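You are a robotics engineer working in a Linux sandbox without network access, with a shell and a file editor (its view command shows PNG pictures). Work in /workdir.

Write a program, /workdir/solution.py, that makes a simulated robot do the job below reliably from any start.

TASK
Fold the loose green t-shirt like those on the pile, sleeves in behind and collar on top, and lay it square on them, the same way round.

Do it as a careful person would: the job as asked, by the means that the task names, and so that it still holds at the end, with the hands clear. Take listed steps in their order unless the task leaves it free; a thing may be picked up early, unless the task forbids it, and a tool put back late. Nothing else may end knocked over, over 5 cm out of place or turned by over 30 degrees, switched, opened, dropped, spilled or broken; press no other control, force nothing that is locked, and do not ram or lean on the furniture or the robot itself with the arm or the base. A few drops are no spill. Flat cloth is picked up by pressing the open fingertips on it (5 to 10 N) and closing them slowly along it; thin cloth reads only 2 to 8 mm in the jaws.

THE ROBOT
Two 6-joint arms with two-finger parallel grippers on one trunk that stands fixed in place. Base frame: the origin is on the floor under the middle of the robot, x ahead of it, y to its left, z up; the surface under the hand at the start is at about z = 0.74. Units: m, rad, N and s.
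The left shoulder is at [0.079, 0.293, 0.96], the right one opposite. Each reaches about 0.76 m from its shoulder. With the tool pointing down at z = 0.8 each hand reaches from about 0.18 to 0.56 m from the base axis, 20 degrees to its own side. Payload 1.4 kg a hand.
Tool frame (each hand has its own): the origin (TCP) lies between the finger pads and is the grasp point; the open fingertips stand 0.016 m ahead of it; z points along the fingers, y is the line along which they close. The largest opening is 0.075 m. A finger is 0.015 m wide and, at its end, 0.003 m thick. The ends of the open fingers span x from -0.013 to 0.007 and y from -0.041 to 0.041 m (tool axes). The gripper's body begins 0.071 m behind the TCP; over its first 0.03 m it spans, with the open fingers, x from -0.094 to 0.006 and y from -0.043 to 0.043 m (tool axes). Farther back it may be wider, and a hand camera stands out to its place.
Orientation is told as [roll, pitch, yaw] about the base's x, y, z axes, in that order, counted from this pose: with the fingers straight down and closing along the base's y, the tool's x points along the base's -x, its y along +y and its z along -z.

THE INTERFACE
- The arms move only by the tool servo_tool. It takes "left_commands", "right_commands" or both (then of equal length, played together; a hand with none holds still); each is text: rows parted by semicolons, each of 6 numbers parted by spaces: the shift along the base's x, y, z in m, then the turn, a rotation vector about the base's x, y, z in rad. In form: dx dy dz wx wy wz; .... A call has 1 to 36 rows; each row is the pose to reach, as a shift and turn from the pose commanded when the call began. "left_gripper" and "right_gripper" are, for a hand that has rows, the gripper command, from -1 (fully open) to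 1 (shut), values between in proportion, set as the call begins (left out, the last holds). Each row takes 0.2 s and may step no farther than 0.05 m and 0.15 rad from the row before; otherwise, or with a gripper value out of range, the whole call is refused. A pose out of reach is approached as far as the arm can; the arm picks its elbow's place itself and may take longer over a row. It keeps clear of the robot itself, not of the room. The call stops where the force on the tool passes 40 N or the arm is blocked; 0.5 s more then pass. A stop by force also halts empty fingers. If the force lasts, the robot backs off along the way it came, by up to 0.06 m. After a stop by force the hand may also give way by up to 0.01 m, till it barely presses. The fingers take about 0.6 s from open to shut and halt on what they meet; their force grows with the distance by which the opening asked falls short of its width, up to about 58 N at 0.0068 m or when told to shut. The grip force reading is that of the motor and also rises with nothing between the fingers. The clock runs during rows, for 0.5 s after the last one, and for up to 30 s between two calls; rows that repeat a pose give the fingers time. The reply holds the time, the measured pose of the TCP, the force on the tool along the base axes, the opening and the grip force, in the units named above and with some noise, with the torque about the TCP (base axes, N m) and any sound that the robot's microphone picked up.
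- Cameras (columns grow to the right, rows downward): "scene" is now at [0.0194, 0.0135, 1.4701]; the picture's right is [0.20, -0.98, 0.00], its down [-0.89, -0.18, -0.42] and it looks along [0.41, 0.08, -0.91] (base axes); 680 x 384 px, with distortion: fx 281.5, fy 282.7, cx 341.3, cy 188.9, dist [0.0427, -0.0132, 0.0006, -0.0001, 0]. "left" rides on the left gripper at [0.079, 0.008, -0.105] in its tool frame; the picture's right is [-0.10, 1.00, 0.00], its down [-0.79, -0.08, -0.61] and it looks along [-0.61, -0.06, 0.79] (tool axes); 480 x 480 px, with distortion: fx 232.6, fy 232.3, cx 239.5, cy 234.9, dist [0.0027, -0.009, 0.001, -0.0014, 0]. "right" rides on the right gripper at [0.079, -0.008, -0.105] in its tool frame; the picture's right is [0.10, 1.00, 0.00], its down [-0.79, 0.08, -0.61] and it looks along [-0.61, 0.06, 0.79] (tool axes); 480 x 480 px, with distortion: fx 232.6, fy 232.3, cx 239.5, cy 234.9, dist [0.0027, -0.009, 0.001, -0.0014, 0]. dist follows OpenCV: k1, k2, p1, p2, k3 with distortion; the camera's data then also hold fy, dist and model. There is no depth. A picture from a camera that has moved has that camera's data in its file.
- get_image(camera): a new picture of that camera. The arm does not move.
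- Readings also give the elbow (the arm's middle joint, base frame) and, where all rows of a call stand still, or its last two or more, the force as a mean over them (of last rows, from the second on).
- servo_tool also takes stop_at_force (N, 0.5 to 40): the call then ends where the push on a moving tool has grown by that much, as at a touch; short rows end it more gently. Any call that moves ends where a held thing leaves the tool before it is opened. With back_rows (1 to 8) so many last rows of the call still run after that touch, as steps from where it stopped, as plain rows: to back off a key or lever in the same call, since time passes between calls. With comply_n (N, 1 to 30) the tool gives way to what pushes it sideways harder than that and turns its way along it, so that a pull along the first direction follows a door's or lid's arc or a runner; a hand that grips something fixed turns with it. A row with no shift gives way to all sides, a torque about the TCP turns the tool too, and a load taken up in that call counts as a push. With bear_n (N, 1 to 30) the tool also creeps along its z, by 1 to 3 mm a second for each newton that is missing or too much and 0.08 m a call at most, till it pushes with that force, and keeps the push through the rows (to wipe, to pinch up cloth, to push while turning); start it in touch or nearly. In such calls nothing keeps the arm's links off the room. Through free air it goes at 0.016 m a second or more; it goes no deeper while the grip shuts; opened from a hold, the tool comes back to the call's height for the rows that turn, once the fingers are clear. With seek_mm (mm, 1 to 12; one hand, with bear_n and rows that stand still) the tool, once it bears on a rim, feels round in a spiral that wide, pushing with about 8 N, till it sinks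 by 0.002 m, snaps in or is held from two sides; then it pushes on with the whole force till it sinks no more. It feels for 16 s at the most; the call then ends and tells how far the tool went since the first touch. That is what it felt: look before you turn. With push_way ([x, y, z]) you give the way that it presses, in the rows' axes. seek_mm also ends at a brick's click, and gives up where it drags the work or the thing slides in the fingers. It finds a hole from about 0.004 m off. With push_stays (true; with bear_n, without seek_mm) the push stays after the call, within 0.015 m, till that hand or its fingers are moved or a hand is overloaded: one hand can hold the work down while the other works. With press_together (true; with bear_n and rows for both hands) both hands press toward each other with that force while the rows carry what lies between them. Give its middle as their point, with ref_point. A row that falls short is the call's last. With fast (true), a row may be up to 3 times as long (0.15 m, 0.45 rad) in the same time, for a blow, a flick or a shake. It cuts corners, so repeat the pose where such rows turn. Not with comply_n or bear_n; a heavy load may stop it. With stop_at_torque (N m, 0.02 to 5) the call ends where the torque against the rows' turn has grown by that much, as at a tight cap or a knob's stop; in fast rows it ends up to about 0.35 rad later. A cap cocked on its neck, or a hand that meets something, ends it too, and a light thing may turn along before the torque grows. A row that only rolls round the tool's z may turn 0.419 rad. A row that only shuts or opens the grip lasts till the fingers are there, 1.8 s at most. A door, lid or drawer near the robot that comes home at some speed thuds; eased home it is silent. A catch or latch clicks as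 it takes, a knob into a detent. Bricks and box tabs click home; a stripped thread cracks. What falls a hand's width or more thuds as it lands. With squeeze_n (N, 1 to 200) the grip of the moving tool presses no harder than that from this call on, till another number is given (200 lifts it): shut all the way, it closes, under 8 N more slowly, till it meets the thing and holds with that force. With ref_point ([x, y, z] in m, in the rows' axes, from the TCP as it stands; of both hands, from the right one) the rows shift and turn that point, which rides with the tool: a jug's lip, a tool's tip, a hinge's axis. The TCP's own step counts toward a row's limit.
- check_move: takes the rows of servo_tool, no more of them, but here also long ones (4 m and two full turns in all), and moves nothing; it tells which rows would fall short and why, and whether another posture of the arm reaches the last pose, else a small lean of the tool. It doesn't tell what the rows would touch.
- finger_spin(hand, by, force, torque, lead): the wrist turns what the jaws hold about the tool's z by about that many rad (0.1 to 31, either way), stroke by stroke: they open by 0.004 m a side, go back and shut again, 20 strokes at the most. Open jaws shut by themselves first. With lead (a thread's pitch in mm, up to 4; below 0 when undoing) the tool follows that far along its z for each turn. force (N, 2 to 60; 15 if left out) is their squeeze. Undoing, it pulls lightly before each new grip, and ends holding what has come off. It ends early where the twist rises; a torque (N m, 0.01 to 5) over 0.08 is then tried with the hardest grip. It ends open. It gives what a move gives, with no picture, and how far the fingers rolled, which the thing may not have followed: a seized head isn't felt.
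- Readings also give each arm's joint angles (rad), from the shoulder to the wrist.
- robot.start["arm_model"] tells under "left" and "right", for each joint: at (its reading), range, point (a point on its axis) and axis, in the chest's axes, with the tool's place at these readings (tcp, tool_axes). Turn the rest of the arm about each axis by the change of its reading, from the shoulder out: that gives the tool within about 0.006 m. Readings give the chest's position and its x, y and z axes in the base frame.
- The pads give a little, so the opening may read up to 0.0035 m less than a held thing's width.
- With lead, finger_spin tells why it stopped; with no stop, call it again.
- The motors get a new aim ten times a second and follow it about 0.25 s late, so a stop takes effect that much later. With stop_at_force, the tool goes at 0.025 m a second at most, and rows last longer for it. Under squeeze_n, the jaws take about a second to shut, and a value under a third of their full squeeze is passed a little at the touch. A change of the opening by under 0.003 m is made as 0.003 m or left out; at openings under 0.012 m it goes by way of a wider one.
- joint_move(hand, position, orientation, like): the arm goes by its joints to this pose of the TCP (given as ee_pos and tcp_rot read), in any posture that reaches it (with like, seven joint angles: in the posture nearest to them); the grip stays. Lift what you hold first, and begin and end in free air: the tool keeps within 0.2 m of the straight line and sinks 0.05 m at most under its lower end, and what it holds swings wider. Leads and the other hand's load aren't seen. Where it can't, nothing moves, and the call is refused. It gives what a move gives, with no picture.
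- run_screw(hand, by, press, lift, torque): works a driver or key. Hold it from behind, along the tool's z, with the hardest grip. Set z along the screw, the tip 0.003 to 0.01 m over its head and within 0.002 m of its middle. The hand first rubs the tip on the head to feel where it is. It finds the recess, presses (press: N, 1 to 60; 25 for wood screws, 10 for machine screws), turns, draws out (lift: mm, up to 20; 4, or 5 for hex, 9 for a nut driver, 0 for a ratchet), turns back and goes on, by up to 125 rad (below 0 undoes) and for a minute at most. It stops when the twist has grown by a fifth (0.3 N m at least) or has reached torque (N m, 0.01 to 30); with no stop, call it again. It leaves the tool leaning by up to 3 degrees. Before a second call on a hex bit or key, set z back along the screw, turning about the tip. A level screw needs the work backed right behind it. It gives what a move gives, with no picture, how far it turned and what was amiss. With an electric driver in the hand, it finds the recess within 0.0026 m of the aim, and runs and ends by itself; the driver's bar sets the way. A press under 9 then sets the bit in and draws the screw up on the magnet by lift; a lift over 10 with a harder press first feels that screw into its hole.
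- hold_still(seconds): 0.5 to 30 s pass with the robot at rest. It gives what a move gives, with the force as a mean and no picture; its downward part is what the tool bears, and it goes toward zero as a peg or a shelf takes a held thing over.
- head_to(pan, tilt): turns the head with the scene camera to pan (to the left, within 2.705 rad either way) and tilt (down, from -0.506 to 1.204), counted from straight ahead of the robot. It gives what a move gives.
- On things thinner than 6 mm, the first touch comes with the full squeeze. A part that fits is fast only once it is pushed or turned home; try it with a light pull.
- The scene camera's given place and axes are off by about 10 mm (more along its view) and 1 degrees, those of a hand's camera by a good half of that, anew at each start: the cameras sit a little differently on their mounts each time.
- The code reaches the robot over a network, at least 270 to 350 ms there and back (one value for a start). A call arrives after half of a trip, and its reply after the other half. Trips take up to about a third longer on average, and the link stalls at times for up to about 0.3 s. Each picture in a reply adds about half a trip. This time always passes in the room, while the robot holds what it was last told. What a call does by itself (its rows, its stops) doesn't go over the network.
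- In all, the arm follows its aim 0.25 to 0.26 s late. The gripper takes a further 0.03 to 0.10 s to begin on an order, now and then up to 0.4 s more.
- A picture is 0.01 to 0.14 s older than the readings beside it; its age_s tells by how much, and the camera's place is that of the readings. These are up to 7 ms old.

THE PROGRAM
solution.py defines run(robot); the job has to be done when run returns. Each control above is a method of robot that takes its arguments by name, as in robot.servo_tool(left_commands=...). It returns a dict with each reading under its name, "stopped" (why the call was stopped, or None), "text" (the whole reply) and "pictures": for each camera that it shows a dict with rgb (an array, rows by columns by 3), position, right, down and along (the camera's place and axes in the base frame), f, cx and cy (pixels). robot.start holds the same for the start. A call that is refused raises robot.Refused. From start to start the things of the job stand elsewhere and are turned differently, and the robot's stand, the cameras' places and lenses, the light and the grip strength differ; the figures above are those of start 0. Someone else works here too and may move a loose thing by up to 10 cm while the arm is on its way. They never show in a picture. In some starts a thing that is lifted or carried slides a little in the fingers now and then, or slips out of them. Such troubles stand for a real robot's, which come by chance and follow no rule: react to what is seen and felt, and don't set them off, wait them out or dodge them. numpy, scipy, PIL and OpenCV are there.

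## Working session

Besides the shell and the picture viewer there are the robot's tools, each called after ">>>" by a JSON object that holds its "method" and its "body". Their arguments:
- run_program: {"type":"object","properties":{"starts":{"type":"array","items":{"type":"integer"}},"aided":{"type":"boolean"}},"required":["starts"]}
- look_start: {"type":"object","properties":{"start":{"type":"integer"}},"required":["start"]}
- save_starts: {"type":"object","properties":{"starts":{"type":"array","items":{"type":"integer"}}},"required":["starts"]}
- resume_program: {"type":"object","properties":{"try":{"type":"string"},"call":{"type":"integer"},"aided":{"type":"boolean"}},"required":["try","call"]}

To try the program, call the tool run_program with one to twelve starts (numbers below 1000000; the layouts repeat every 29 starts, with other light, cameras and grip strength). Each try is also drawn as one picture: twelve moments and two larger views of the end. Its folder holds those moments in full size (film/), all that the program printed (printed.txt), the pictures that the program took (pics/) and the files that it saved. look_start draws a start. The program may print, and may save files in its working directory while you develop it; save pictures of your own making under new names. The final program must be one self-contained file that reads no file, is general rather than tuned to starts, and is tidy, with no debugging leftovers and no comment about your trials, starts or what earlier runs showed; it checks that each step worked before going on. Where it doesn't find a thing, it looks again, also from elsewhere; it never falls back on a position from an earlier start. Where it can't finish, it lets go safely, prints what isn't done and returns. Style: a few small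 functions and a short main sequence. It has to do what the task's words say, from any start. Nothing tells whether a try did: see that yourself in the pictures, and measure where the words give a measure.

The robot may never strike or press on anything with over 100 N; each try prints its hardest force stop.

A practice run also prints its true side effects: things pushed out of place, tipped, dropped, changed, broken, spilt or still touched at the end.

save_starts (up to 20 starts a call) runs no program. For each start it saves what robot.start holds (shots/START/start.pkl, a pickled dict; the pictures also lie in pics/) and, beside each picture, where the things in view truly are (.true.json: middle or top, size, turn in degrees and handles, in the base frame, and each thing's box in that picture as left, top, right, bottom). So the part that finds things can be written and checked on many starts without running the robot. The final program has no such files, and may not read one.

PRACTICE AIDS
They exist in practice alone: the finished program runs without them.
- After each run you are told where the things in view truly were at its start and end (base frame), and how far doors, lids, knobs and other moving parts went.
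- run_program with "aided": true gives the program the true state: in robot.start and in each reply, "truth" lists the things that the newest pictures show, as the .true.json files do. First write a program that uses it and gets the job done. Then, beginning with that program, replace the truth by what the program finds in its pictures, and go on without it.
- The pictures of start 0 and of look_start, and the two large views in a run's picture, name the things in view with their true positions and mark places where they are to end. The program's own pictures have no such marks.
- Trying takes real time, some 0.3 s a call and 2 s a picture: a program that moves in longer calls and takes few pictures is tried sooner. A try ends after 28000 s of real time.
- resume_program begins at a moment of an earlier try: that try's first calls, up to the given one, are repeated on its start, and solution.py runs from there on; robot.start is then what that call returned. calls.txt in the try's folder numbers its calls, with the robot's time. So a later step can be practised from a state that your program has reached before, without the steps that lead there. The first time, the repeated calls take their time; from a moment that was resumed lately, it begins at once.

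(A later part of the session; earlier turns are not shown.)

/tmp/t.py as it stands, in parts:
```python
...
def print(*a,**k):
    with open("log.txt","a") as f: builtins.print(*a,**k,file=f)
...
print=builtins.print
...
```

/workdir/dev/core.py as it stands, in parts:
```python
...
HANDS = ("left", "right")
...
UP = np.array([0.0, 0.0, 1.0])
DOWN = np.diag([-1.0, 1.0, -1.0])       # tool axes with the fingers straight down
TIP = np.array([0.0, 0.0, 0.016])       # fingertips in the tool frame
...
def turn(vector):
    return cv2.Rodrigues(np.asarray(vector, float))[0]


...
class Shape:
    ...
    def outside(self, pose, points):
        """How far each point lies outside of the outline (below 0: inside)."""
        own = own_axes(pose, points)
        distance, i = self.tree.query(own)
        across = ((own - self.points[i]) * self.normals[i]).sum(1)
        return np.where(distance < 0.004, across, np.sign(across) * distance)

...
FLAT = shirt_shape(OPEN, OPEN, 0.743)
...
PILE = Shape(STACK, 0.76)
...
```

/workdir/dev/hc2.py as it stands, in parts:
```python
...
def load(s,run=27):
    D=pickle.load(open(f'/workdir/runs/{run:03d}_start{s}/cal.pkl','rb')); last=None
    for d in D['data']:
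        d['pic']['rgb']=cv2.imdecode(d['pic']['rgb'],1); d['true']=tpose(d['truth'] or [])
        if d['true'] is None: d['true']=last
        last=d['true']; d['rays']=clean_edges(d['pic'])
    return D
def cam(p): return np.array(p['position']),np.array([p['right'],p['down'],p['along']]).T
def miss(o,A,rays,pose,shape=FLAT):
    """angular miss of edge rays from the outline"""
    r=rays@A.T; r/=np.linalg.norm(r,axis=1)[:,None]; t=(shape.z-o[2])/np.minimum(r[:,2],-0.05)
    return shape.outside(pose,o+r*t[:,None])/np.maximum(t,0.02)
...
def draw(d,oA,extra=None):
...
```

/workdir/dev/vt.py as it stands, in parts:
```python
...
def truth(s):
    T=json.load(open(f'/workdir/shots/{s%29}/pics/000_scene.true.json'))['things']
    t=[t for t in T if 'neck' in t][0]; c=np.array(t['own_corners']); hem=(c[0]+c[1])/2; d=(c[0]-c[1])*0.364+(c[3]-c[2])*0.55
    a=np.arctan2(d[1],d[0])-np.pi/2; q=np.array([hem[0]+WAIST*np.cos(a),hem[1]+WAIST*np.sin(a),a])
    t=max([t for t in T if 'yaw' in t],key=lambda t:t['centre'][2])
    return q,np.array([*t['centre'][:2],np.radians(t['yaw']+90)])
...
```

View /workdir/dev/m.png

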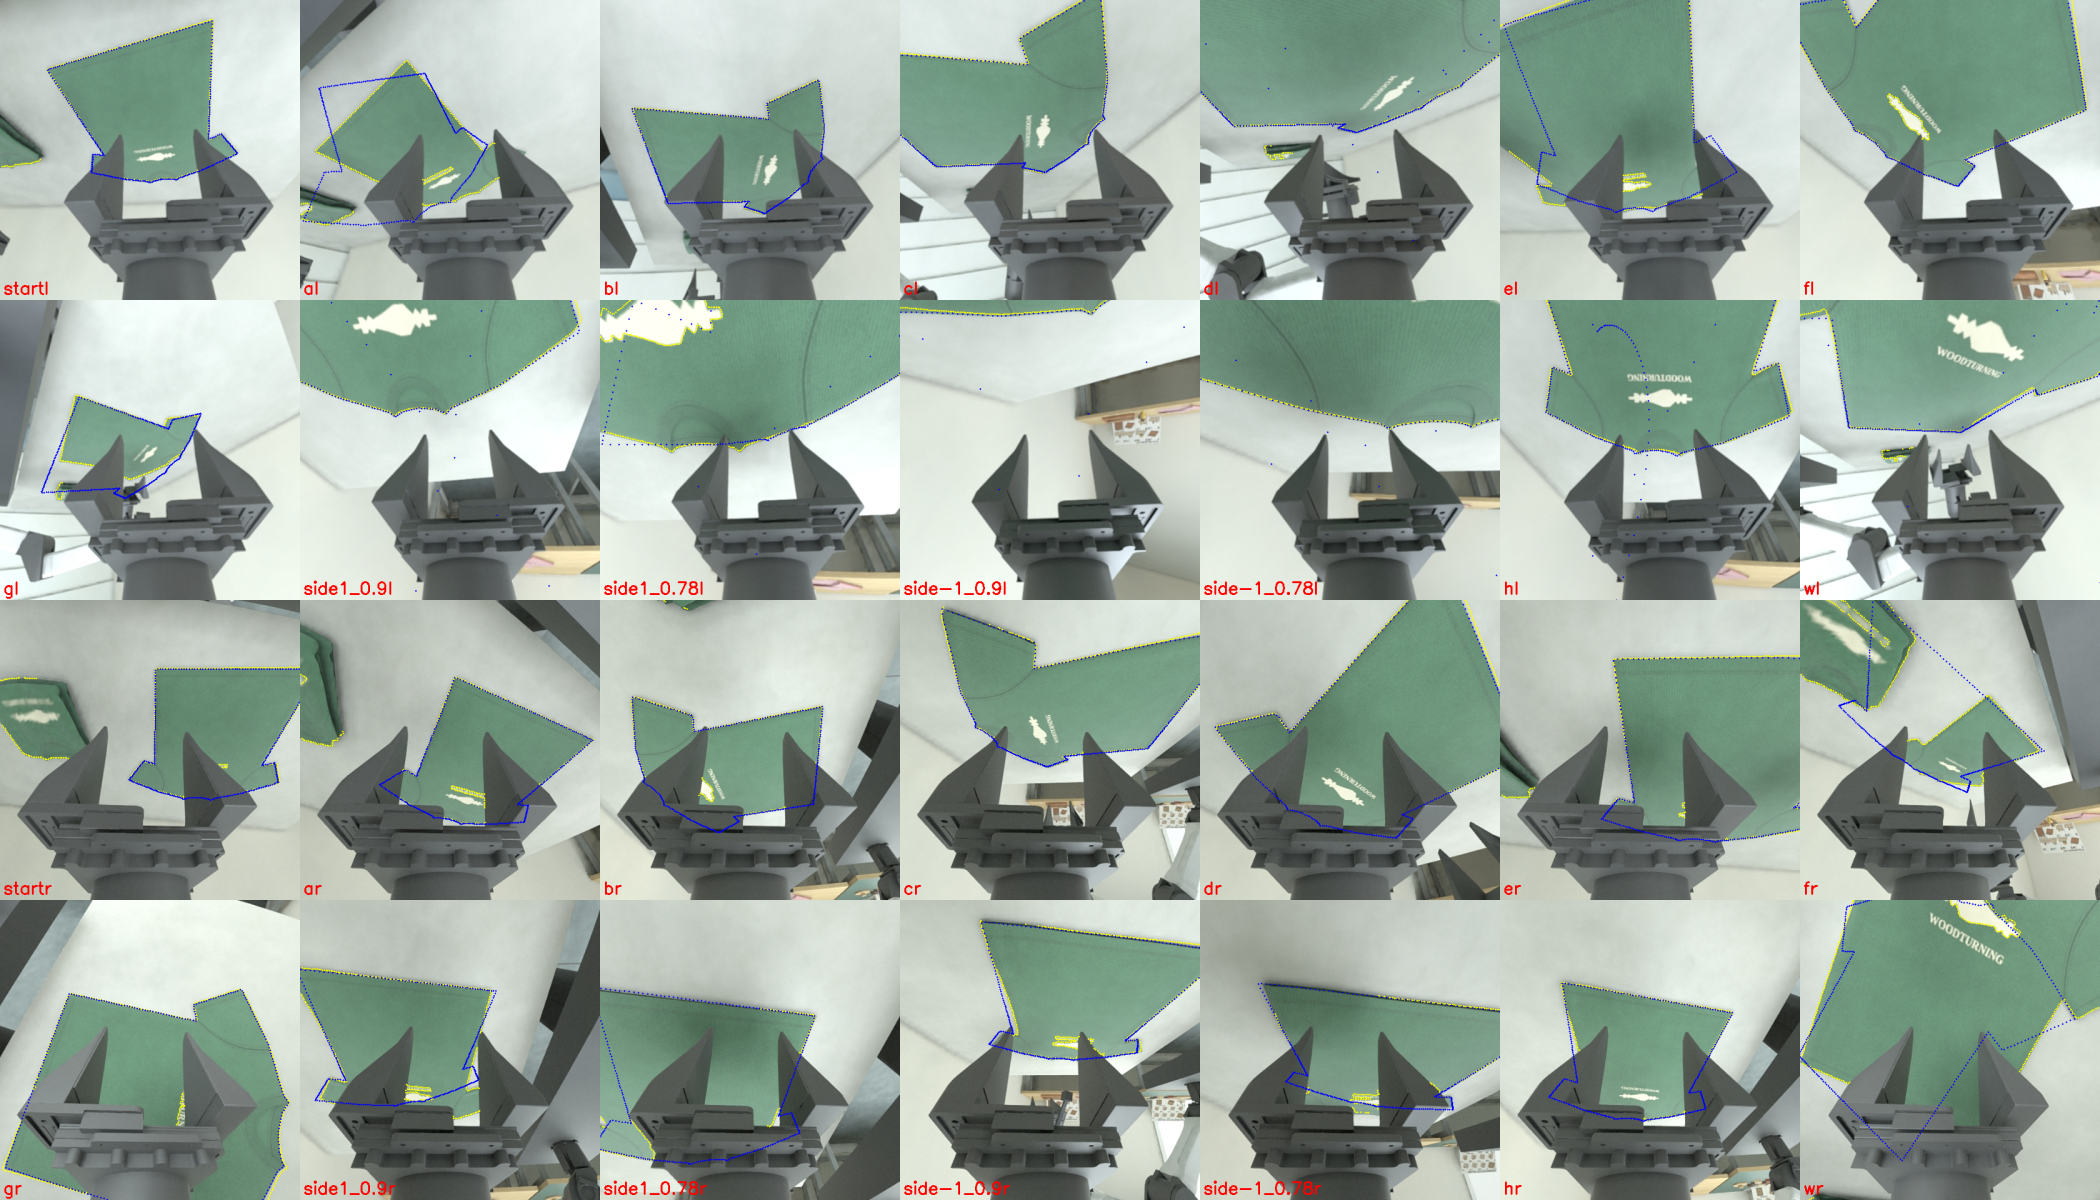

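```bash
cd /workdir/dev; cat > hc3.py <<'EOF'
from hc2 import *
J=[0,1,3,4,5,6]
def chain(model,q):
    """points and axes of the joints at readings q (base frame ~ chest + 0.96)"""
    R,t=np.eye(3),np.zeros(3); P,A=[],[]
    for j in J:
        p=R@model['point'][j]+t; a=R@model['axis'][j]; P.append(p+[0,0,0.96]); A.append(a)
        M=turn(a*(q[j]-model['at'][j])); R,t=M@R,M@(t-p)+p
    return np.array(P),np.array(A)
def error(PA,dq):
    R,t=np.eye(3),np.zeros(3)
    for p,a,d in list(zip(*PA,dq))[::-1]:
        M=turn(a*d); R,t=M@R,M@(t-p)+p
    return R,t
def campose(d,x):
    o,A=cam(d['pic']); o=o+A@x[6:9]; A=A@turn(x[9:12]); R,t=error(d['PA'],x[:6]); return R@o+t,R@A
def fitall(S,x=np.zeros(12),scales=(0.05,0.02,0.008,0.003)):
    W=np.r_[[0.05]*6,[0.6]*3,[0.3]*3]
    for sc in scales:
        x=least_squares(lambda x:np.r_[np.concatenate([miss(*campose(d,x),d['r2'],d['true']) for d in S]),W*x],x,loss='cauchy',f_scale=sc,max_nfev=10).x
    return x
def prep(D,h,s):
    S=[d for d in D['data'] if d['hand']==h and len(d['rays'])>20]; pile=vt.truth(int(s))[1]
    for d in S:
        d['PA']=chain(D['model'][h],d['q']); o,A=cam(d['pic']); r=d['rays']@A.T; r/=np.linalg.norm(r,axis=1)[:,None]
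        g=o+r*((0.76-o[2])/np.minimum(r[:,2],-0.05))[:,None]
        ok=(r[:,2]<-0.4)&(PILE.outside(pile,g)>0.06)&(abs(miss(o,A,d['rays'],d['true']))<0.17)
        d['r2']=d['rays'][ok][::4]
    return [d for d in S if len(d['r2'])>5]
if __name__=='__main__':
  for s in sys.argv[1:]:
    D=load(s); T=[]
    for h in HANDS:
        S=prep(D,h,s); x=fitall([d for d in S if d['tag'] in 'start a b c d e f g'.split()])
        print(s,h,'dq',np.degrees(x[:6]).round(1),'mount',(x[6:9]*1000).round(1),np.degrees(x[9:]).round(2))
        row='';row2=''
        for d in S:
            r=miss(*campose(d,x),d['r2'],d['true']); R,t=error(d['PA'],x[:6]); tip=np.array(d['pos'])
            row+=f" {d['tag']}:{np.median(abs(r))*232:.1f}"
            if d['tag'] in ('start','side1_0.78','side-1_0.78','d'): row2+=f" {d['tag']} {((R@tip+t-tip)*1000).round()} {np.degrees(Rotation.from_matrix(R).as_rotvec()).round(1)}"
            T.append(draw(d,campose(d,x)))
        print('   px',row); print('   err',row2)
    while len(T)%7: T.append(T[0]*0)
    cv2.imwrite('/workdir/dev/m.png',np.vstack([np.hstack(T[i:i+7]) for i in range(0,len(T),7)])[:,:,::-1])
EOF
time python3 hc3.py 19 15 5 14 27 23
```

```text
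19 left dq [-2.   2.  -2.8  5.8 -1.6 -0.2] mount [ 0.4 -7.9 15.1] [-0.43  0.19 -0.88]
   px  start:2.8 a:0.3 b:1.7 c:0.6 d:14.4 e:0.7 f:1.9 g:0.9 side1_0.9:30.7 side1_0.78:28.9 side-1_0.9:48.8 h:29.0 w:27.5
   err  start [-6. 11.  5.] [1.2 5.2 1.8] d [-6. 10. -5.] [-0.5  5.1  1.1] side1_0.78 [-11.   7.   1.] [-2.1  4.9  1.8]
19 right dq [ 0.1 -0.   0.6 -0.9  0.5  2.9] mount [ -6.9 -12.2   1.9] [-1.3   0.19  0.18]
   px  start:0.8 a:1.0 b:0.6 c:0.7 d:0.6 e:0.6 f:0.8 g:0.4 side1_0.9:11.1 side1_0.78:9.4 side-1_0.9:12.6 side-1_0.78:13.2 h:10.9 w:19.5
   err  start [ 1.  2. -3.] [-0.2 -0.5 -2.8] d [-0.  2. -3.] [-0.3 -0.5 -2.8] side1_0.78 [-2.  0. -2.] [-0.1 -0.6 -2.8] side-1_0.78 [-1.  0. -2.] [-0.4 -0.4 -2.8]
15 left dq [-0.3  0.1 -0.2  0.8 -0.4  0.7] mount [ 4.1  1.2 -3. ] [-1.2   0.01 -0.87]
   px  start:0.3 a:0.3 b:0.7 c:0.4 d:1.1 e:0.2 f:1.2 g:0.4 side1_0.9:4.5 side1_0.78:2.3 side-1_0.9:8.4 side-1_0.78:14.1 h:4.4 w:4.2
   err  start [-2.  1.  1.] [-0.1  0.8  0.9] d [-2.  1. -0.] [-0.4  1.1  0.6] side1_0.78 [-2. -0.  1.] [-0.5  0.6  0.9] side-1_0.78 [-2.  1. -0.] [-0.4  0.5  0.8]
15 right dq [-0.7  3.2 -5.4  7.7  1.2 -3.7] mount [-1.4 -3.3 -9.6] [0.41 0.21 0.17]
   px  start:0.6 a:1.3 b:0.9 c:0.6 d:1.2 e:0.1 f:1.3 g:0.6 side1_0.9:5.9 side1_0.78:2.0 side-1_0.9:2.6 side-1_0.78:3.1 h:0.8 w:1.1
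   err  start [ -3. -14.   8.] [-3.9  4.1  3. ] d [ -7. -18.   2.] [-3.7  4.3  3. ] side1_0.78 [  3. -11.   4.] [-4.6  3.3  3. ] side-1_0.78 [ -9. -16.  -4.] [-3.2  3.9  2.8]
5 left dq [ 1.5 -0.2 -0.4  0.3  2.8 -6.2] mount [ -2.   -0.1 -16.6] [-0.47  0.08 -0.05]
   px  start:0.3 a:0.7 b:1.7 c:0.7 d:1.0 e:0.4 f:0.4 g:0.9 side1_0.9:2.2 side1_0.78:3.2 side-1_0.9:3.5 side-1_0.78:4.8 h:2.9 w:0.7
   err  start [0. 6. 3.] [ 2.7 -0.8 -7.7] d [5. 1. 0.] [ 4.8 -3.2 -5.4] side1_0.78 [-4.  1.  1.] [ 2.8  0.4 -7.7] side-1_0.78 [-4. -4.  3.] [ 2.9  0.9 -7.6]
5 right dq [  0.1   2.7  -4.4   5.8   2.5 -11.6] mount [17.3  2.  -2.2] [ 0.23 -6.18  9.09]
   px  start:0.8 a:0.2 b:1.2 c:0.5 d:0.3 e:0.3 f:0.8 g:0.5 side1_0.9:5.0 side1_0.78:10.7 side-1_0.9:1.0 side-1_0.78:2.5 h:1.1 w:0.9
   err  start [  0. -18.   4.] [-4.3  2.3 11.8] d [  3. -17.  -3.] [-6.1  0.  11. ] side1_0.78 [11. -7.  3.] [-4.5  1.8 11.8] side-1_0.78 [  1. -10.  -4.] [-3.9  0.8 11.4]
14 left dq [ 0.3 -0.1  0.8 -1.1  0.6  1.7] mount [5.3 3.  4.7] [-1.87 -0.17 -0.28]
   px  start:0.4 a:0.3 b:0.3 c:0.7 d:4.8 e:0.2 f:0.3 g:0.7 side1_0.9:5.5 side1_0.78:4.6 side-1_0.78:13.9 h:5.4 w:5.4
   err  start [ 1. -2. -4.] [ 0.2 -0.6  1.4] d [-2. -1. -2.] [-0.4  0.4  1.4] side1_0.78 [ 0. -0. -3.] [ 0.6 -0.3  1.4] side-1_0.78 [ 3. -1. -3.] [ 0.4 -0.9  1.4]
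14 right dq [-0.1  0.3 -0.6  1.4  0.4 -1.5] mount [0.8 0.7 7.1] [-1.22  0.4   0.11]
   px  start:0.5 a:0.4 b:0.8 c:0.4 d:0.7 e:0.4 f:0.8 g:0.9 side1_0.9:3.9 side1_0.78:2.5 side-1_0.9:3.0 side-1_0.78:4.2 h:3.2 w:0.7
   err  start [-3. -4.  2.] [-0.7  1.   1.4] d [-2. -4.  2.] [-0.4  1.2  1.4] side1_0.78 [ 0. -4.  1.] [-1.   0.6  1.4] side-1_0.78 [-2. -4. -1.] [-0.8  0.4  1.2]
27 left dq [-0.9 -1.2  0.5 -2.9 -2.1  2. ] mount [ 2.4 -4.7 -5.5] [-0.89  0.27  0.04]
   px  start:0.6 a:0.8 b:0.5 c:3.1 d:0.4 e:0.4 f:4.3 g:2.3 side1_0.9:10.1 side1_0.78:14.0 side-1_0.9:8.7 side-1_0.78:3.4 h:5.6 w:12.2
   err  start [ 9. -6.  3.] [-3.2 -2.6  2.8] d [ 8. -2. 11.] [-2.9 -2.3  1.3] side1_0.78 [14.  2.  7.] [-1.3 -4.   2.8] side-1_0.78 [14.  1.  8.] [-2.8 -4.4  2.2]
27 right dq [-0.4  0.   0.1  0.  -0.1  1.8] mount [ -3.2  -1.9 -11.3] [-0.89  0.14  0.27]
   px  start:0.5 a:0.4 b:0.7 c:0.4 d:0.3 e:0.3 f:0.8 g:0.6 side1_0.9:2.3 side1_0.78:3.1 side-1_0.9:3.5 side-1_0.78:6.3 h:1.6 w:1.5
   err  start [ 1. -0. -0.] [-0.   0.2 -2.2] d [ 0. -2. -1.] [ 0.   0.2 -2.2] side1_0.78 [-1. -2. -1.] [-0.1  0.1 -2.2] side-1_0.78 [-1. -3. -1.] [ 0.1  0.9 -2. ]
23 left dq [ 1.3 -0.5  0.  -3.4  1.6  1.3] mount [ -6.2  -9.2 -22.5] [-1.19 -0.72  0.2 ]
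   px  start:2.1 a:0.5 b:1.0 c:1.2 e:0.6 f:0.7 g:3.1 side1_0.9:14.0 side1_0.78:20.6 side-1_0.9:23.7 side-1_0.78:21.7 h:7.2 w:9.0
   err  start [ 10. -11.  -0.] [-0.7 -4.  -0. ] side1_0.78 [16. -1.  1.] [ 2.3 -3.4 -0. ] side-1_0.78 [16. -9.  6.] [ 1.1 -4.4 -0. ]
23 right dq [ 0.3  0.8 -1.6  3.2  2.7 -1.6] mount [3.1 4.3 4.8] [0.02 0.13 1.62]
   px  start:0.6 a:0.3 b:0.8 c:0.5 d:0.9 e:0.1 f:1.3 g:0.9 side1_0.9:4.2 side1_0.78:2.0 side-1_0.9:2.3 side-1_0.78:2.4 h:1.9 w:2.5
   err  start [ -3. -10.   4.] [-3.5  0.8  1.9] d [ -3. -10.   3.] [-3.5  0.7  2. ] side1_0.78 [ 1. -8.  4.] [-3.6 -0.   2. ] side-1_0.78 [-5. -8. -0.] [-3.4  0.8  1.5]
real	0m33.445s
user	0m34.804s
sys	0m0.368s
```

```bash
cd /workdir/dev; cat > tips.py <<'EOF'
from hc2 import *
def tips(p):
    rgb=cv2.resize(cv2.GaussianBlur(p['rgb'],(0,0),0.7)[170:300,120:360].astype(np.float32),None,fx=3,fy=3)
    L=p['rgb'].astype(np.float32).sum(2); white=np.median(p['rgb'][L>np.percentile(L,85)],0)
    rgb=rgb/white
    grey=((rgb[...,0]>0.8*rgb[...,1])&(rgb[...,1]<0.62)).astype(np.uint8)
    grey=cv2.morphologyEx(grey,cv2.MORPH_OPEN,np.ones((7,7),np.uint8))
    n,lab,st,_=cv2.connectedComponentsWithStats(grey); out=[]
    for k in sorted(range(1,n),key=lambda k:-st[k,4])[:2]:
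        y,x=np.nonzero(lab==k); top=y<y.min()+9
        out.append(((x[top].mean()-1)/3+120,(y.min()-1)/3+170))
    return np.array(sorted(out))
if __name__=='__main__':
  T=[];A={h:[] for h in HANDS}
  for s in range(29):
    st=pickle.load(open(f'/workdir/shots/{s}/start.pkl','rb'))
    for h in HANDS:
        p=st['pictures'][h]; t=tips(p); R=Rotation.from_euler('xyz',st[h+'_tcp_rot']).as_matrix()@DOWN
        o,M=cam(p); o=(o-st[h+'_ee_pos'])@R; M=R.T@M
        r=np.c_[(t[:,0]-p['cx'])/p['f'],(t[:,1]-p['cy'])/p['fy'],np.ones(2)]@M.T
        P=o+r*((0.016-o[2])/r[:,2:]); A[h].append(np.r_[P.mean(0)[:2],P[1,1]-P[0,1],P[1,0]-P[0,0]]*1000)
        if s<6: print(s,h,(o*1000).round(1),t.round(1).tolist(),A[h][-1].round(1))
        im=p['rgb'][170:300,120:360].copy()
        for u in t: cv2.circle(im,(int(round(u[0]))-120,int(round(u[1]))-170),2,(255,0,0),-1)
        T.append(im)
  for h in HANDS: print(h,np.mean(A[h],0).round(1),np.std(A[h],0).round(1))
  while len(T)%8: T.append(T[0]*0)
  cv2.imwrite('/workdir/dev/m.png',np.vstack([np.hstack(T[i:i+8]) for i in range(0,len(T),8)])[:,:,::-1])
EOF
python3 tips.py
```

```text
0 left [  79.8    7.5 -105.2] [[178.3, 211.3], [302.2, 200.3]] [ 8.5  0.2 74.8  0.3]
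0 right [  79.6   -7.7 -105.4] [[178.3, 205.0], [300.5, 216.7]] [ 4.8  0.3 75.1 -1.2]
1 left [  79.5    8.1 -104.9] [[176.2, 212.3], [300.5, 200.7]] [ 8.  -0.2 75.1  0.7]
1 right [  78.9   -7.4 -105.2] [[147.7, 169.7], [308.2, 216.0]] [ 14.9  -4.5  94.8 -20.6]
2 left [  79.     8.5 -105.2] [[172.8, 219.7], [298.7, 209.0]] [ 2.  -1.9 78.1  0.2]
2 right [  78.8   -7.7 -105.3] [[120.6, 183.3], [300.3, 225.0]] [  6.3 -14.6 108.  -18.4]
3 left [  78.5    7.7 -105.5] [[168.3, 222.0], [297.9, 211.0]] [-0.4 -4.3 81.3  0.2]
3 right [  79.    -8.1 -105.2] [[167.4, 197.7], [300.3, 212.0]] [ 7.8 -3.5 80.1 -2.1]
4 left [  79.8    7.5 -105.2] [[166.5, 216.0], [299.9, 205.3]] [ 5.1 -4.7 82.  -0.3]
4 right [  79.4   -7.9 -105.2] [[175.6, 213.3], [302.6, 226.0]] [-2.1  0.5 80.2 -1.7]
5 left [  77.     8.1 -103.2] [[179.6, 213.7], [298.7, 203.7]] [ 4.9  0.1 71.4  0. ]
5 right [  78.8   -7.8 -105.5] [[147.8, 169.7], [298.0, 221.3]] [ 12.1  -8.   89.7 -25.4]
left [ 5.1 -0.1 79.9  0.3] [4.3 3.3 3.7 0.8]
right [ 7.  -2.2 85.3 -7.7] [ 5.3  6.  10.5  9.8]
```

View /workdir/dev/m.png

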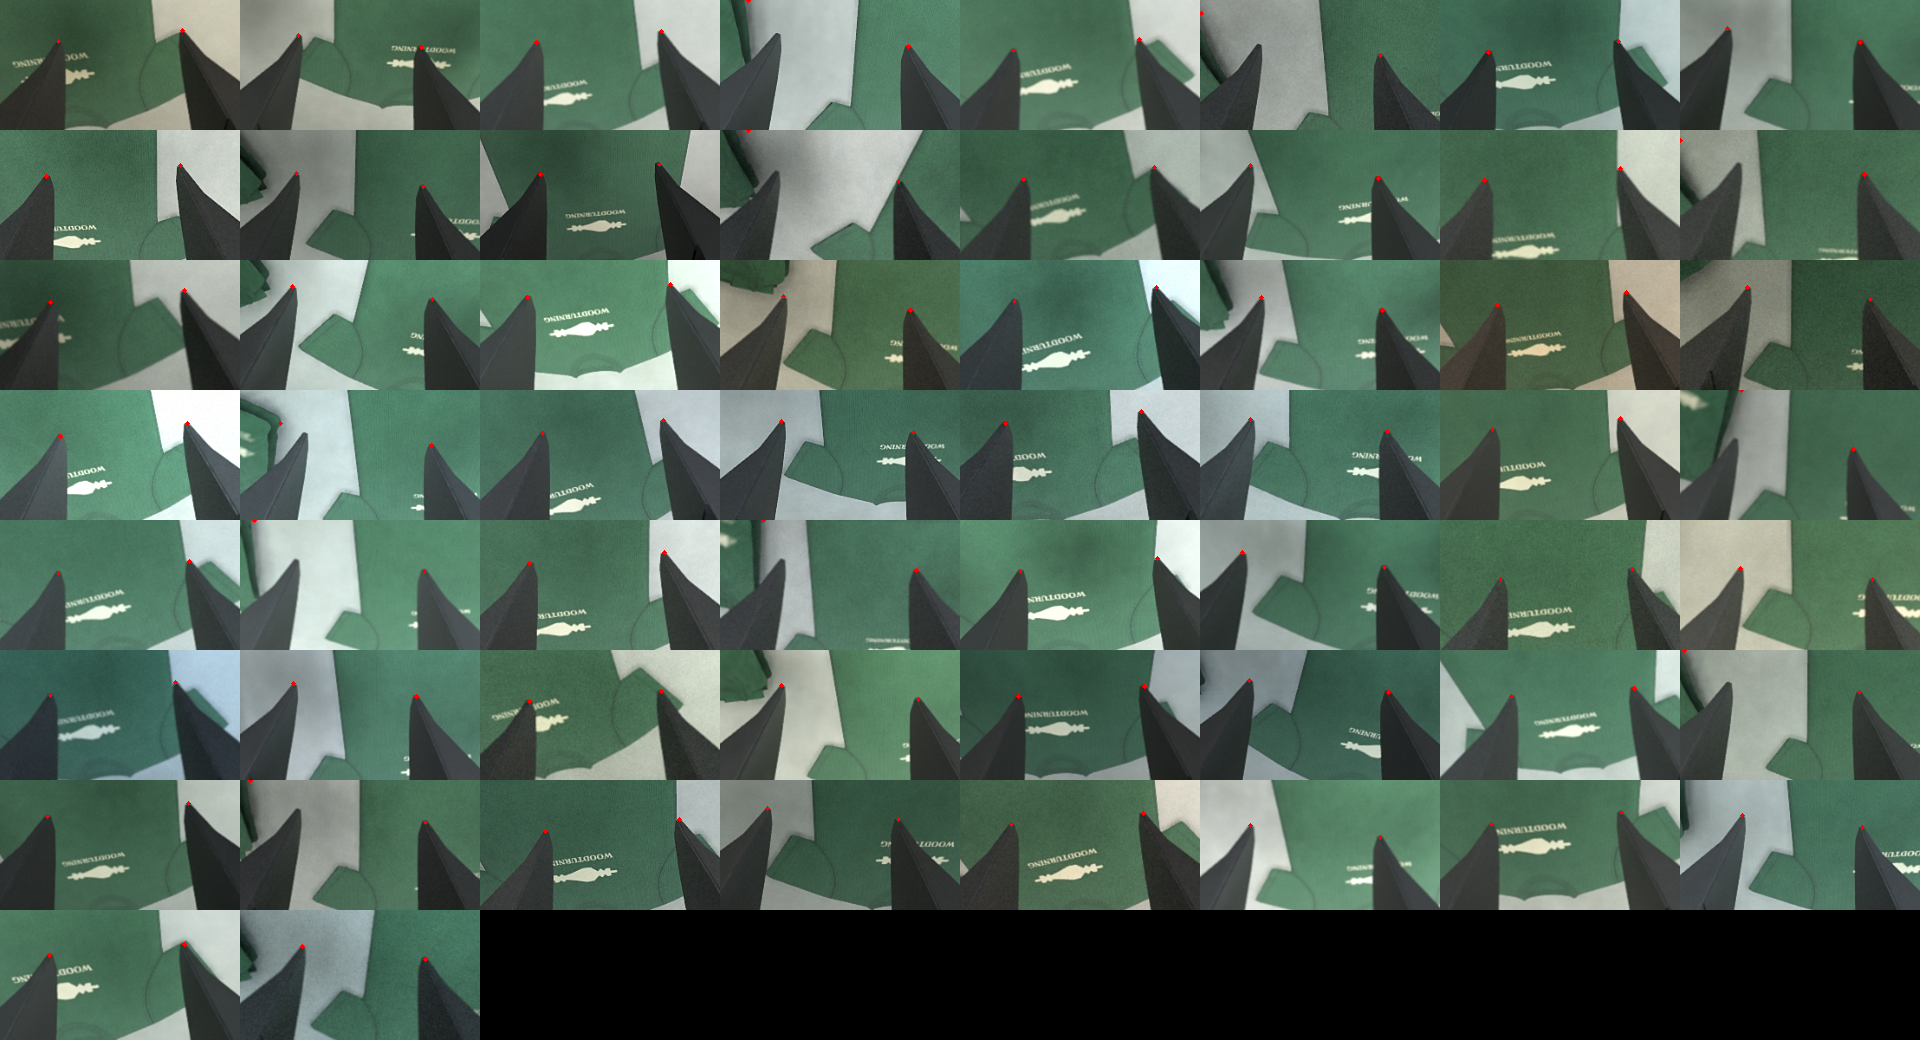

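```bash
cd /workdir/dev; cat > hc4.py <<'EOF'
from hc3 import *
from tips import tips
def mount_of(D,h):
    """shift of the camera (camera axes) from the fingertips"""
    M=[]
    for d in D['data']:
        if d['hand']!=h or d['gap']<0.07: continue
        p=d['pic']; t=tips(p)
        if len(t)<2: continue
        R=Rotation.from_euler('xyz',d['rot']).as_matrix()@DOWN; o,A=cam(p)
        P=(np.array(d['pos'])+np.array([[0.005,-0.04,0.016],[0.005,0.04,0.016]])@R.T-o)@A
        r=np.c_[(t[:,0]-p['cx'])/p['f'],(t[:,1]-p['cy'])/p['fy']]
        M.append(least_squares(lambda m:((P-m)[:,:2]/(P-m)[:,2:]-r).ravel(),np.zeros(3)).x)
    return np.median(M,0),np.median(abs(M-np.median(M,0)),0)
def fitone(d,m,w0,z=FLAT.z):
    o,A=cam(d['pic']); o=o+A@m; R=Rotation.from_euler('xyz',d['rot']).as_matrix()@DOWN; tip=np.array(d['pos'])+R@TIP
    def pose(x): M=turn(x[3:6]); return tip+x[:3]+M@(o-tip),M@A
    x=np.r_[0,0,0,w0,0]; rays=d['r2']
    for sc,pw in ((0.02,5),(0.008,2),(0.003,0.3),(0.002,0.05)):
        x=least_squares(lambda x:np.r_[miss(*pose(x),rays,d['true'])-x[6],pw*x[:3],0.02*x[3:6],x[6]],x,loss='cauchy',f_scale=sc,max_nfev=15).x
    return x,np.mean(abs(miss(*pose(x),rays,d['true'])-x[6])<0.005),pose(x)
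if __name__=='__main__':
  OUT={}
  for s in sys.argv[1:]:
    D=load(s)
    for h in HANDS:
        S=prep(D,h,s); m,sd=mount_of(D,h); print(s,h,'mount',(m*1000).round(1),(sd*1000).round(1))
        for d in S:
            if d['tag'] not in 'start a b c d e f g'.split(): continue
            best=max((fitone(d,m,np.array(w)) for w in ((0,0,0),(0,.08,0),(0,-.08,0))),key=lambda r:r[1]); x,g,_=best
            a=d['PA'][1][1]; out=np.cross(a,UP); B=np.array([out,a,UP])
            print(f"    {d['tag']:6} tip",(x[:3]*1000).round(),'in plane',(B@x[:3]*1000).round(),np.degrees(B@x[3:6]).round(1),'bias %.1f ok %.2f n %d'%(x[6]*232,g,len(d['r2'])),np.round(d['q'],2)[J])
            OUT[s,h,d['tag']]=dict(x=x,g=g,q=d['q'],PA=d['PA'],pos=d['pos'],rot=d['rot'])
  pickle.dump(OUT,open('hc4.pkl','wb'))
EOF
time python3 hc4.py 19 15 5 14 27 23
```

```text
19 left mount [-4.  -8.7 -0.3] [0.1 0.3 0.2]
    start  tip [ 2. 11. -1.] in plane [-4. 10. -1.] [-0.9  6.   2.4] bias -0.9 ok 0.86 n 147 [0.56 0.3  1.58 1.25 1.57 0.55]
    a      tip [-3.  2.  0.] in plane [-3.  2.  0.] [-1.4  5.3  2.6] bias -0.4 ok 0.88 n 98 [ 0.18  0.08  1.92  1.14  1.57 -0.21]
    b      tip [ 0. -2. -8.] in plane [ 0. -2. -8.] [-2.   5.5  2.1] bias -0.8 ok 0.94 n 132 [ 0.07  0.53  1.32  1.28  1.57 -1.13]
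    c      tip [ -7.  -2. -12.] in plane [ -7.  -2. -12.] [-2.2  5.9  2.1] bias -1.2 ok 0.93 n 158 [ 0.04  0.88  0.8   1.32  1.27 -1.14]
    d      tip [-4.  7. -6.] in plane [-5.  6. -6.] [-0.1  1.1  3.4] bias -0.0 ok 1.00 n 11 [ 0.19  0.24  2.14  0.24  1.08 -0.68]
    e      tip [ 1. 11. -5.] in plane [-3. 11. -5.] [-1.7  4.4  2.3] bias -0.0 ok 1.00 n 65 [0.33 0.46 1.83 0.84 1.57 0.33]
    f      tip [ 5. 18. -7.] in plane [-3. 18. -7.] [-1.7  5.9  2.6] bias -0.8 ok 0.95 n 111 [0.45 0.74 0.98 1.42 1.57 1.65]
    g      tip [  2. -14.  -2.] in plane [ -4. -14.  -2.] [-1.7  5.8  2. ] bias -1.1 ok 0.90 n 98 [-0.44 -0.1   1.76  1.36  1.3  -1.21]
19 right mount [-3.7 -8.6  2.2] [0.2 0.1 0.5]
    start  tip [-0.  3. -1.] in plane [ 1.  3. -1.] [-1.  -1.1 -2.9] bias -1.1 ok 0.93 n 125 [0.57 0.32 1.56 1.26 1.57 0.56]
    a      tip [-2.  2. -1.] in plane [-0.  2. -1.] [-0.7 -1.4 -3. ] bias -0.7 ok 0.98 n 110 [0.57 0.26 1.7  1.18 1.57 0.16]
    b      tip [ 1.  3. -3.] in plane [ 2.  2. -3.] [ 0.4 -1.  -2.6] bias -1.0 ok 0.94 n 146 [ 0.38  0.63  1.17  1.34  1.57 -1.  ]
    c      tip [-3.  2. -5.] in plane [-2.  3. -5.] [ 1.3 -0.3 -2.9] bias -0.7 ok 0.93 n 106 [ 0.24  0.9   0.78  1.24  1.14 -1.1 ]
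    d      tip [ 3.  0. -4.] in plane [ 3. -1. -4.] [-0.  -1.3 -3. ] bias -0.7 ok 0.96 n 125 [ 0.53  0.98  0.83  1.34  1.57 -0.28]
    e      tip [ 11.  -3. -16.] in plane [  7.  -9. -16.] [-2.  -2.6 -3. ] bias 0.0 ok 0.98 n 83 [0.6  0.53 1.74 0.87 1.57 0.6 ]
    f      tip [-2. -0. -1.] in plane [-2. -0. -1.] [ 1.  -0.8 -2.7] bias -1.1 ok 0.97 n 95 [-0.04 -0.2   1.84  1.29  1.35 -0.8 ]
    g      tip [ 6. -1. -8.] in plane [ 5. -4. -8.] [-0.4  2.8 -1.8] bias -1.1 ok 0.99 n 158 [0.56 1.14 0.68 1.07 0.68 1.95]
15 left mount [ 2.7  4.2 -2.9] [0.2 0.2 0.2]
    start  tip [ 0. -0. -0.] in plane [ 1. -0. -0.] [-0.5 -0.1  1.7] bias -1.1 ok 0.95 n 152 [0.33 0.3  1.58 1.25 1.57 0.32]
    a      tip [-0. -1. -0.] in plane [-0. -1. -0.] [-1.1 -0.1  1.9] bias -1.1 ok 0.98 n 95 [ 0.15  0.06  1.94  1.14  1.57 -0.25]
    b      tip [-0. -0. -2.] in plane [-0. -0. -2.] [-1.9  0.7  1.5] bias -0.2 ok 0.94 n 124 [ 0.04  0.53  1.32  1.29  1.57 -1.16]
    c      tip [-0. -1. -5.] in plane [-0. -1. -5.] [-2.2  1.3  1.3] bias -0.7 ok 0.87 n 155 [ 0.01  0.88  0.81  1.32  1.26 -1.17]
    d      tip [ 1.  2. -2.] in plane [ 1.  2. -2.] [-1.1  2.3  0.4] bias -0.0 ok 1.00 n 18 [ 0.17  0.23  2.15  0.25  1.07 -0.7 ]
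    e      tip [1. 2. 2.] in plane [0. 2. 2.] [-1.2  0.2  1.9] bias 0.0 ok 0.94 n 62 [0.3  0.45 1.85 0.83 1.57 0.3 ]
    f      tip [ 5.  7. -1.] in plane [ 2.  8. -1.] [-0.   0.4  1.8] bias -0.7 ok 0.94 n 112 [0.42 0.73 1.   1.41 1.57 1.62]
    g      tip [ 1. -3.  1.] in plane [-0. -3.  1.] [-1.7  1.2  1.2] bias -1.0 ok 0.89 n 102 [-0.44 -0.08  1.75  1.37  1.3  -1.2 ]
15 right mount [  3.6  -7.3 -15.1] [0.2 1.1 0.6]
    start  tip [  4. -15.  -1.] in plane [ -5. -14.  -1.] [-0.5  5.8  3.2] bias -0.9 ok 0.92 n 141 [0.6  0.37 1.49 1.27 1.57 0.6 ]
    a      tip [-49.   0.  56.] in plane [-40.  28.  56.] [-12.4   0.7   1.3] bias 2.2 ok 0.62 n 111 [0.6  0.27 1.69 1.18 1.57 0.2 ]
    b      tip [  3. -10.  -2.] in plane [ -1. -10.  -2.] [0.  5.6 3.8] bias -0.2 ok 0.94 n 124 [ 0.4   0.64  1.15  1.34  1.57 -0.99]
    c      tip [ -8. -11. -11.] in plane [-10.  -9. -11.] [-0.4  4.3  2.5] bias 0.9 ok 0.96 n 106 [ 0.26  0.92  0.77  1.23  1.13 -1.08]
    d      tip [  3. -18.  -2.] in plane [ -7. -17.  -2.] [0.1 5.8 3. ] bias -0.1 ok 0.95 n 129 [ 0.55  0.99  0.8   1.34  1.57 -0.26]
    e      tip [  4. -35.  -1.] in plane [-17. -31.  -1.] [10.3 -6.1  4.1] bias -4.0 ok 0.95 n 103 [0.62 0.56 1.7  0.89 1.57 0.62]
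    f      tip [-2. -1. -7.] in plane [-2. -1. -7.] [-0.8  5.2  3.2] bias -0.8 ok 0.88 n 66 [-0.04 -0.19  1.84  1.29  1.35 -0.81]
    g      tip [  7. -12. -18.] in plane [ -1. -14. -18.] [-1.1  4.3  1.4] bias -1.1 ok 1.00 n 170 [0.56 1.19 0.66 1.   0.58 1.96]
5 left mount [ -0.1   2.4 -17.5] [0.5 0.7 1.1]
    start  tip [0. 3. 3.] in plane [-1.  3.  3.] [ 3.1 -0.4 -7.3] bias -0.1 ok 1.00 n 119 [0.25 0.2  1.5  1.44 1.58 0.25]
    a      tip [-1.  2.  7.] in plane [-1.  2.  7.] [ 3.1 -0.5 -7.1] bias -0.0 ok 0.98 n 63 [-0.2   0.08  1.93  1.14  1.57 -0.59]
    b      tip [5. 2. 6.] in plane [5. 1. 6.] [ 2.   0.1 -7.8] bias 1.9 ok 0.99 n 76 [-0.2   0.56  1.27  1.31  1.57 -1.4 ]
    c      tip [11. -6. -6.] in plane [ 9. -9. -6.] [ 2.4 -2.  -7. ] bias -1.1 ok 0.98 n 127 [-0.23  0.92  0.74  1.39  1.13 -1.37]
    d      tip [15. -3.  5.] in plane [15. -5.  5.] [ 6.3 -0.3 -5.1] bias -0.0 ok 1.00 n 52 [-0.13  0.26  2.1   0.44  0.95 -1.01]
    e      tip [ 2.  6. -3.] in plane [ 2.  6. -3.] [ 1.8 -1.  -7.5] bias -0.0 ok 0.99 n 86 [0.02 0.41 1.92 0.8  1.57 0.02]
    f      tip [-2.  1. -0.] in plane [-2.  1. -0.] [ 2.8 -0.  -7.2] bias -0.7 ok 0.96 n 121 [0.21 0.57 1.26 1.3  1.57 1.41]
    g      tip [ 0.  2. -1.] in plane [ 1.  2. -1.] [ 3.2 -2.1 -6.8] bias -0.6 ok 0.90 n 94 [-0.43 -0.09  1.75  1.37  1.3  -1.21]
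5 right mount [ 1.4 -3.4 -6.4] [0.2 0.7 0.9]
    start  tip [  3. -11.  -1.] in plane [ -4. -11.  -1.] [-2.3  3.8  0.8] bias -0.8 ok 0.93 n 99 [0.63 0.43 1.4  1.3  1.57 0.63]
    a      tip [  6. -14.   1.] in plane [ -6. -14.   1.] [-2.3  3.8  0.6] bias -0.8 ok 1.00 n 68 [0.8  0.52 1.34 1.29 1.57 0.4 ]
    b      tip [  2. -10.  -2.] in plane [ -4. -10.  -2.] [-1.7  3.4  0.9] bias -0.3 ok 0.91 n 116 [ 0.57  0.83  0.82  1.44  1.52 -0.83]
    c      tip [  0.  -5. -16.] in plane [ -2.  -5. -16.] [-0.3  3.3  0.2] bias -1.4 ok 0.96 n 107 [ 0.39  0.94  0.78  1.02  1.04 -0.88]
    d      tip [ -1. -21.   0.] in plane [-14. -16.   0.] [-1.4  3.1  0.2] bias 3.9 ok 1.00 n 113 [ 0.69  0.96  0.85  1.09  1.54 -0.1 ]
    e      tip [  4. -11.  -9.] in plane [ -5. -11.  -9.] [-5.1  4.8  0.3] bias -0.7 ok 1.00 n 72 [0.8  0.8  1.29 1.06 1.58 0.8 ]
    f      tip [1. 0. 1.] in plane [1. 0. 1.] [-2.5  4.2  0.6] bias -1.0 ok 0.89 n 55 [-0.03 -0.18  1.83  1.3   1.36 -0.8 ]
    g      tip [  3. -10. -21.] in plane [ -4.  -9. -21.] [-1.8  4.7 -0.6] bias -0.6 ok 0.92 n 113 [0.74 1.26 0.5  0.68 0.88 2.02]
14 left mount [3.8 7.1 6.3] [0.2 0.5 0.3]
    start  tip [-0. -3. -1.] in plane [ 2. -3. -1.] [ 1.5 -1.6  1.8] bias -0.7 ok 0.93 n 120 [0.63 0.44 1.4  1.3  1.56 0.63]
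    a      tip [-0. -1. -0.] in plane [ 0. -1. -0.] [ 0.8 -2.   2. ] bias -0.5 ok 1.00 n 101 [0.6  0.27 1.7  1.17 1.57 0.19]
    b      tip [ 0. -2. -1.] in plane [ 1. -2. -1.] [-0.7 -1.5  1.4] bias -0.0 ok 0.95 n 139 [ 0.38  0.68  1.09  1.38  1.57 -0.81]
    c      tip [  3.  -8. -12.] in plane [  5.  -7. -12.] [-1.9 -0.7  1.4] bias -2.4 ok 0.90 n 116 [ 0.28  0.9   0.8   1.18  1.24 -0.87]
    d      tip [0. 0. 0.] in plane [0. 0. 0.] [-0.7 -0.9  1.6] bias -0.0 ok 0.93 n 15 [ 0.56  0.4   1.95  0.15  1.29 -0.35]
    e      tip [-3. -1. -2.] in plane [-2. -3. -2.] [ 1.5 -2.3  1.7] bias -0.1 ok 0.97 n 58 [0.64 0.7  1.45 0.99 1.58 0.63]
    f      tip [ 5. -0. -5.] in plane [ 4.  2. -5.] [1.6 0.9 1.8] bias -0.9 ok 0.99 n 171 [0.55 0.94 0.78 1.3  1.14 1.89]
    g      tip [-3.  2. -2.] in plane [-2.  3. -2.] [-2.  -0.6  1.5] bias -0.5 ok 1.00 n 82 [-0.43 -0.08  1.74  1.38  1.3  -1.21]
14 right mount [0.8 1.4 5.9] [0.3 0.1 0.6]
    start  tip [-0. -1.  1.] in plane [-0. -1.  1.] [-0.3  0.1  1.5] bias -0.5 ok 0.94 n 167 [0.26 0.2  1.59 1.35 1.57 0.25]
    a      tip [-0. -1.  1.] in plane [-0. -1.  1.] [0.5 0.1 1.4] bias -0.5 ok 0.98 n 120 [ 0.15  0.07  1.94  1.14  1.57 -0.25]
    b      tip [ 5.  4. -3.] in plane [ 5.  4. -3.] [1.2 2.  2.1] bias -0.8 ok 0.98 n 131 [ 0.05  0.49  1.38  1.26  1.57 -1.35]
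    c      tip [ 1.  4. -7.] in plane [ 1.  4. -7.] [1.3 1.4 1.8] bias -1.0 ok 0.91 n 150 [ 0.02  0.92  0.73  1.42  1.26 -1.36]
    d      tip [ 6. -2. -1.] in plane [ 5. -3. -1.] [1.3 0.9 1.4] bias -0.1 ok 0.99 n 74 [ 0.3   0.96  0.95  1.45  1.68 -0.49]
    e      tip [ 2. -1.  1.] in plane [ 2. -1.  1.] [-0.3  0.   1.8] bias -1.3 ok 0.88 n 92 [0.24 0.36 2.01 0.79 1.57 0.23]
    f      tip [-2. -0.  1.] in plane [-2. -0.  1.] [0.6 0.5 1.9] bias -0.3 ok 0.94 n 130 [-0.04 -0.2   1.85  1.29  1.35 -0.8 ]
    g      tip [ 4. -4. -5.] in plane [ 2. -5. -5.] [-2.1  0.7  1. ] bias -0.4 ok 0.99 n 164 [0.45 0.92 0.77 1.43 1.22 1.59]
27 left mount [ 3.1  1.3 -0.8] [0.2 0.3 0.7]
    start  tip [ 6. -8. -2.] in plane [ 8. -6. -2.] [-1.7 -4.7  3.2] bias -1.7 ok 0.96 n 125 [0.35 0.34 1.54 1.27 1.56 0.35]
    a      tip [-4. -2. -0.] in plane [-3. -3. -0.] [-2.5 -6.   3.5] bias -0.2 ok 1.00 n 73 [ 0.1   0.05  1.95  1.14  1.57 -0.3 ]
    b      tip [ 2. -2. -7.] in plane [ 2. -2. -7.] [-3.7 -5.   3. ] bias -1.1 ok 0.92 n 123 [-0.    0.53  1.33  1.28  1.57 -1.2 ]
    c      tip [-3.  1. -3.] in plane [-3.  1. -3.] [-4.1 -4.3  3.2] bias -0.7 ok 0.89 n 122 [-0.02  0.89  0.79  1.34  1.26 -1.2 ]
    d      tip [-17.   7.  19.] in plane [-18.   5.  19.] [-3.8 -3.7  1.6] bias -0.1 ok 0.95 n 21 [ 0.12  0.23  2.15  0.26  1.05 -0.75]
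    e      tip [ 5. -6.  7.] in plane [ 6. -5.  7.] [-1.7 -4.   3.6] bias -0.0 ok 0.92 n 77 [0.26 0.44 1.87 0.83 1.57 0.25]
    f      tip [-3.  7. -1.] in plane [-5.  5. -1.] [-2.  -5.6  2.1] bias -0.9 ok 0.99 n 103 [0.39 0.69 1.08 1.38 1.57 1.59]
    g      tip [1. 8. 5.] in plane [5. 7. 5.] [-3.6 -4.5  2.6] bias -0.9 ok 0.98 n 103 [-0.44 -0.08  1.74  1.37  1.29 -1.21]
27 right mount [ -1.8   0.2 -11.9] [0.1 0.2 0.5]
    start  tip [2. 1. 1.] in plane [ 2. -0.  1.] [-0.4 -0.3 -2.4] bias -0.6 ok 0.94 n 144 [0.61 0.39 1.46 1.28 1.57 0.6 ]
    a      tip [ 0. -1.  0.] in plane [-0. -1.  0.] [ 0.  -0.9 -2.6] bias -0.3 ok 0.99 n 107 [0.64 0.31 1.64 1.2  1.57 0.23]
    b      tip [ 4.  2. -3.] in plane [ 5.  0. -3.] [ 1.1  0.2 -2. ] bias -0.9 ok 0.98 n 122 [ 0.44  0.67  1.1   1.36  1.57 -0.96]
    c      tip [-0.  1. -6.] in plane [ 0.  1. -6.] [ 1.8  0.7 -2.2] bias -0.7 ok 0.96 n 113 [ 0.28  0.91  0.78  1.19  1.12 -1.04]
    d      tip [ 5. -1. -3.] in plane [ 4. -3. -3.] [ 0.9 -0.2 -2.5] bias -0.6 ok 0.96 n 101 [ 0.57  0.99  0.81  1.3   1.56 -0.24]
    e      tip [ 1. -1. -4.] in plane [ 0. -1. -4.] [-1.3 -0.5 -2.5] bias -0.1 ok 0.98 n 88 [0.66 0.6  1.64 0.92 1.57 0.65]
    f      tip [-1. -0. -0.] in plane [-1. -0. -0.] [ 1.2  0.2 -2.1] bias -0.8 ok 0.98 n 83 [-0.04 -0.19  1.84  1.29  1.35 -0.81]
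    g      tip [12.  1. -7.] in plane [11. -6. -7.] [-0.5  3.2 -1.5] bias -1.0 ok 0.98 n 122 [0.58 1.25 0.6  0.93 0.52 1.98]
23 left mount [ -8.5  -0.2 -11.8] [0.1 0.3 0.4]
    start  tip [ -2. -10.  -0.] in plane [  4. -10.  -0.] [ 1.1 -6.1 -0.3] bias -0.8 ok 1.00 n 146 [0.56 0.3  1.42 1.42 1.57 0.55]
    a      tip [ 2. -2. -1.] in plane [ 2. -2. -1.] [ 0.9 -5.9 -0.1] bias -0.9 ok 0.99 n 102 [ 0.18  0.07  1.93  1.14  1.57 -0.23]
    b      tip [ 4. -2.  2.] in plane [ 4. -1.  2.] [ 0.7 -5.5 -0.5] bias -0.4 ok 0.93 n 129 [ 0.07  0.53  1.32  1.28  1.57 -1.13]
    c      tip [ 2. -4. -1.] in plane [ 2. -3. -1.] [ 0.5 -5.5 -0.3] bias -1.1 ok 0.91 n 142 [ 0.04  0.88  0.8   1.33  1.27 -1.13]
    e      tip [ 3. -7.  3.] in plane [ 5. -6.  3.] [ 1.1 -5.3 -0. ] bias -1.6 ok 0.93 n 92 [0.33 0.46 1.84 0.82 1.57 0.33]
    f      tip [ 1. -6.  4.] in plane [ 3. -5.  4.] [ 1.2 -5.7 -0.1] bias -0.6 ok 0.96 n 138 [0.44 0.74 1.   1.41 1.57 1.64]
    g      tip [-2. 12.  3.] in plane [ 3. 12.  3.] [ 0.9 -5.6 -0.4] bias -0.9 ok 0.98 n 93 [-0.43 -0.08  1.74  1.37  1.3  -1.2 ]
23 right mount [4.  1.6 0.8] [0.3 0.2 0.6]
    start  tip [ 2. -6.  0.] in plane [-1. -7.  0.] [-1.9  2.2  0.7] bias -0.8 ok 0.93 n 136 [0.5  0.21 1.5  1.43 1.57 0.5 ]
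    a      tip [ 4. -9.  0.] in plane [ -2. -10.   0.] [-1.5  2.2  0.7] bias -0.6 ok 0.98 n 110 [0.57 0.26 1.71 1.17 1.57 0.17]
    b      tip [ 5. -4.  1.] in plane [ 3. -6.  1.] [-1.8  4.1  1.2] bias -0.3 ok 0.94 n 120 [ 0.38  0.62  1.19  1.34  1.57 -1.01]
    c      tip [  1.  -1. -10.] in plane [  1.  -1. -10.] [-1.2  4.1  1. ] bias -0.6 ok 0.98 n 124 [ 0.24  0.91  0.77  1.24  1.14 -1.09]
    d      tip [ 6. -6.  1.] in plane [ 2. -8.  1.] [-1.4  3.5  0.9] bias -0.2 ok 0.99 n 117 [ 0.53  1.    0.8   1.35  1.57 -0.28]
    e      tip [  3. -10.  -3.] in plane [ -3. -10.  -3.] [-2.3  1.8  0.8] bias -0.1 ok 0.99 n 102 [0.6  0.54 1.74 0.88 1.57 0.6 ]
    f      tip [-1. -2. -4.] in plane [-1. -2. -4.] [-1.5  3.7  0.8] bias -1.0 ok 0.98 n 58 [-0.04 -0.2   1.84  1.29  1.35 -0.81]
    g      tip [  4.  -0. -16.] in plane [  4.  -3. -16.] [-3.2  2.9 -0.9] bias -0.5 ok 0.98 n 189 [0.56 1.15 0.67 1.07 0.68 1.96]
real	0m39.663s
user	0m32.249s
sys	0m0.390s
```

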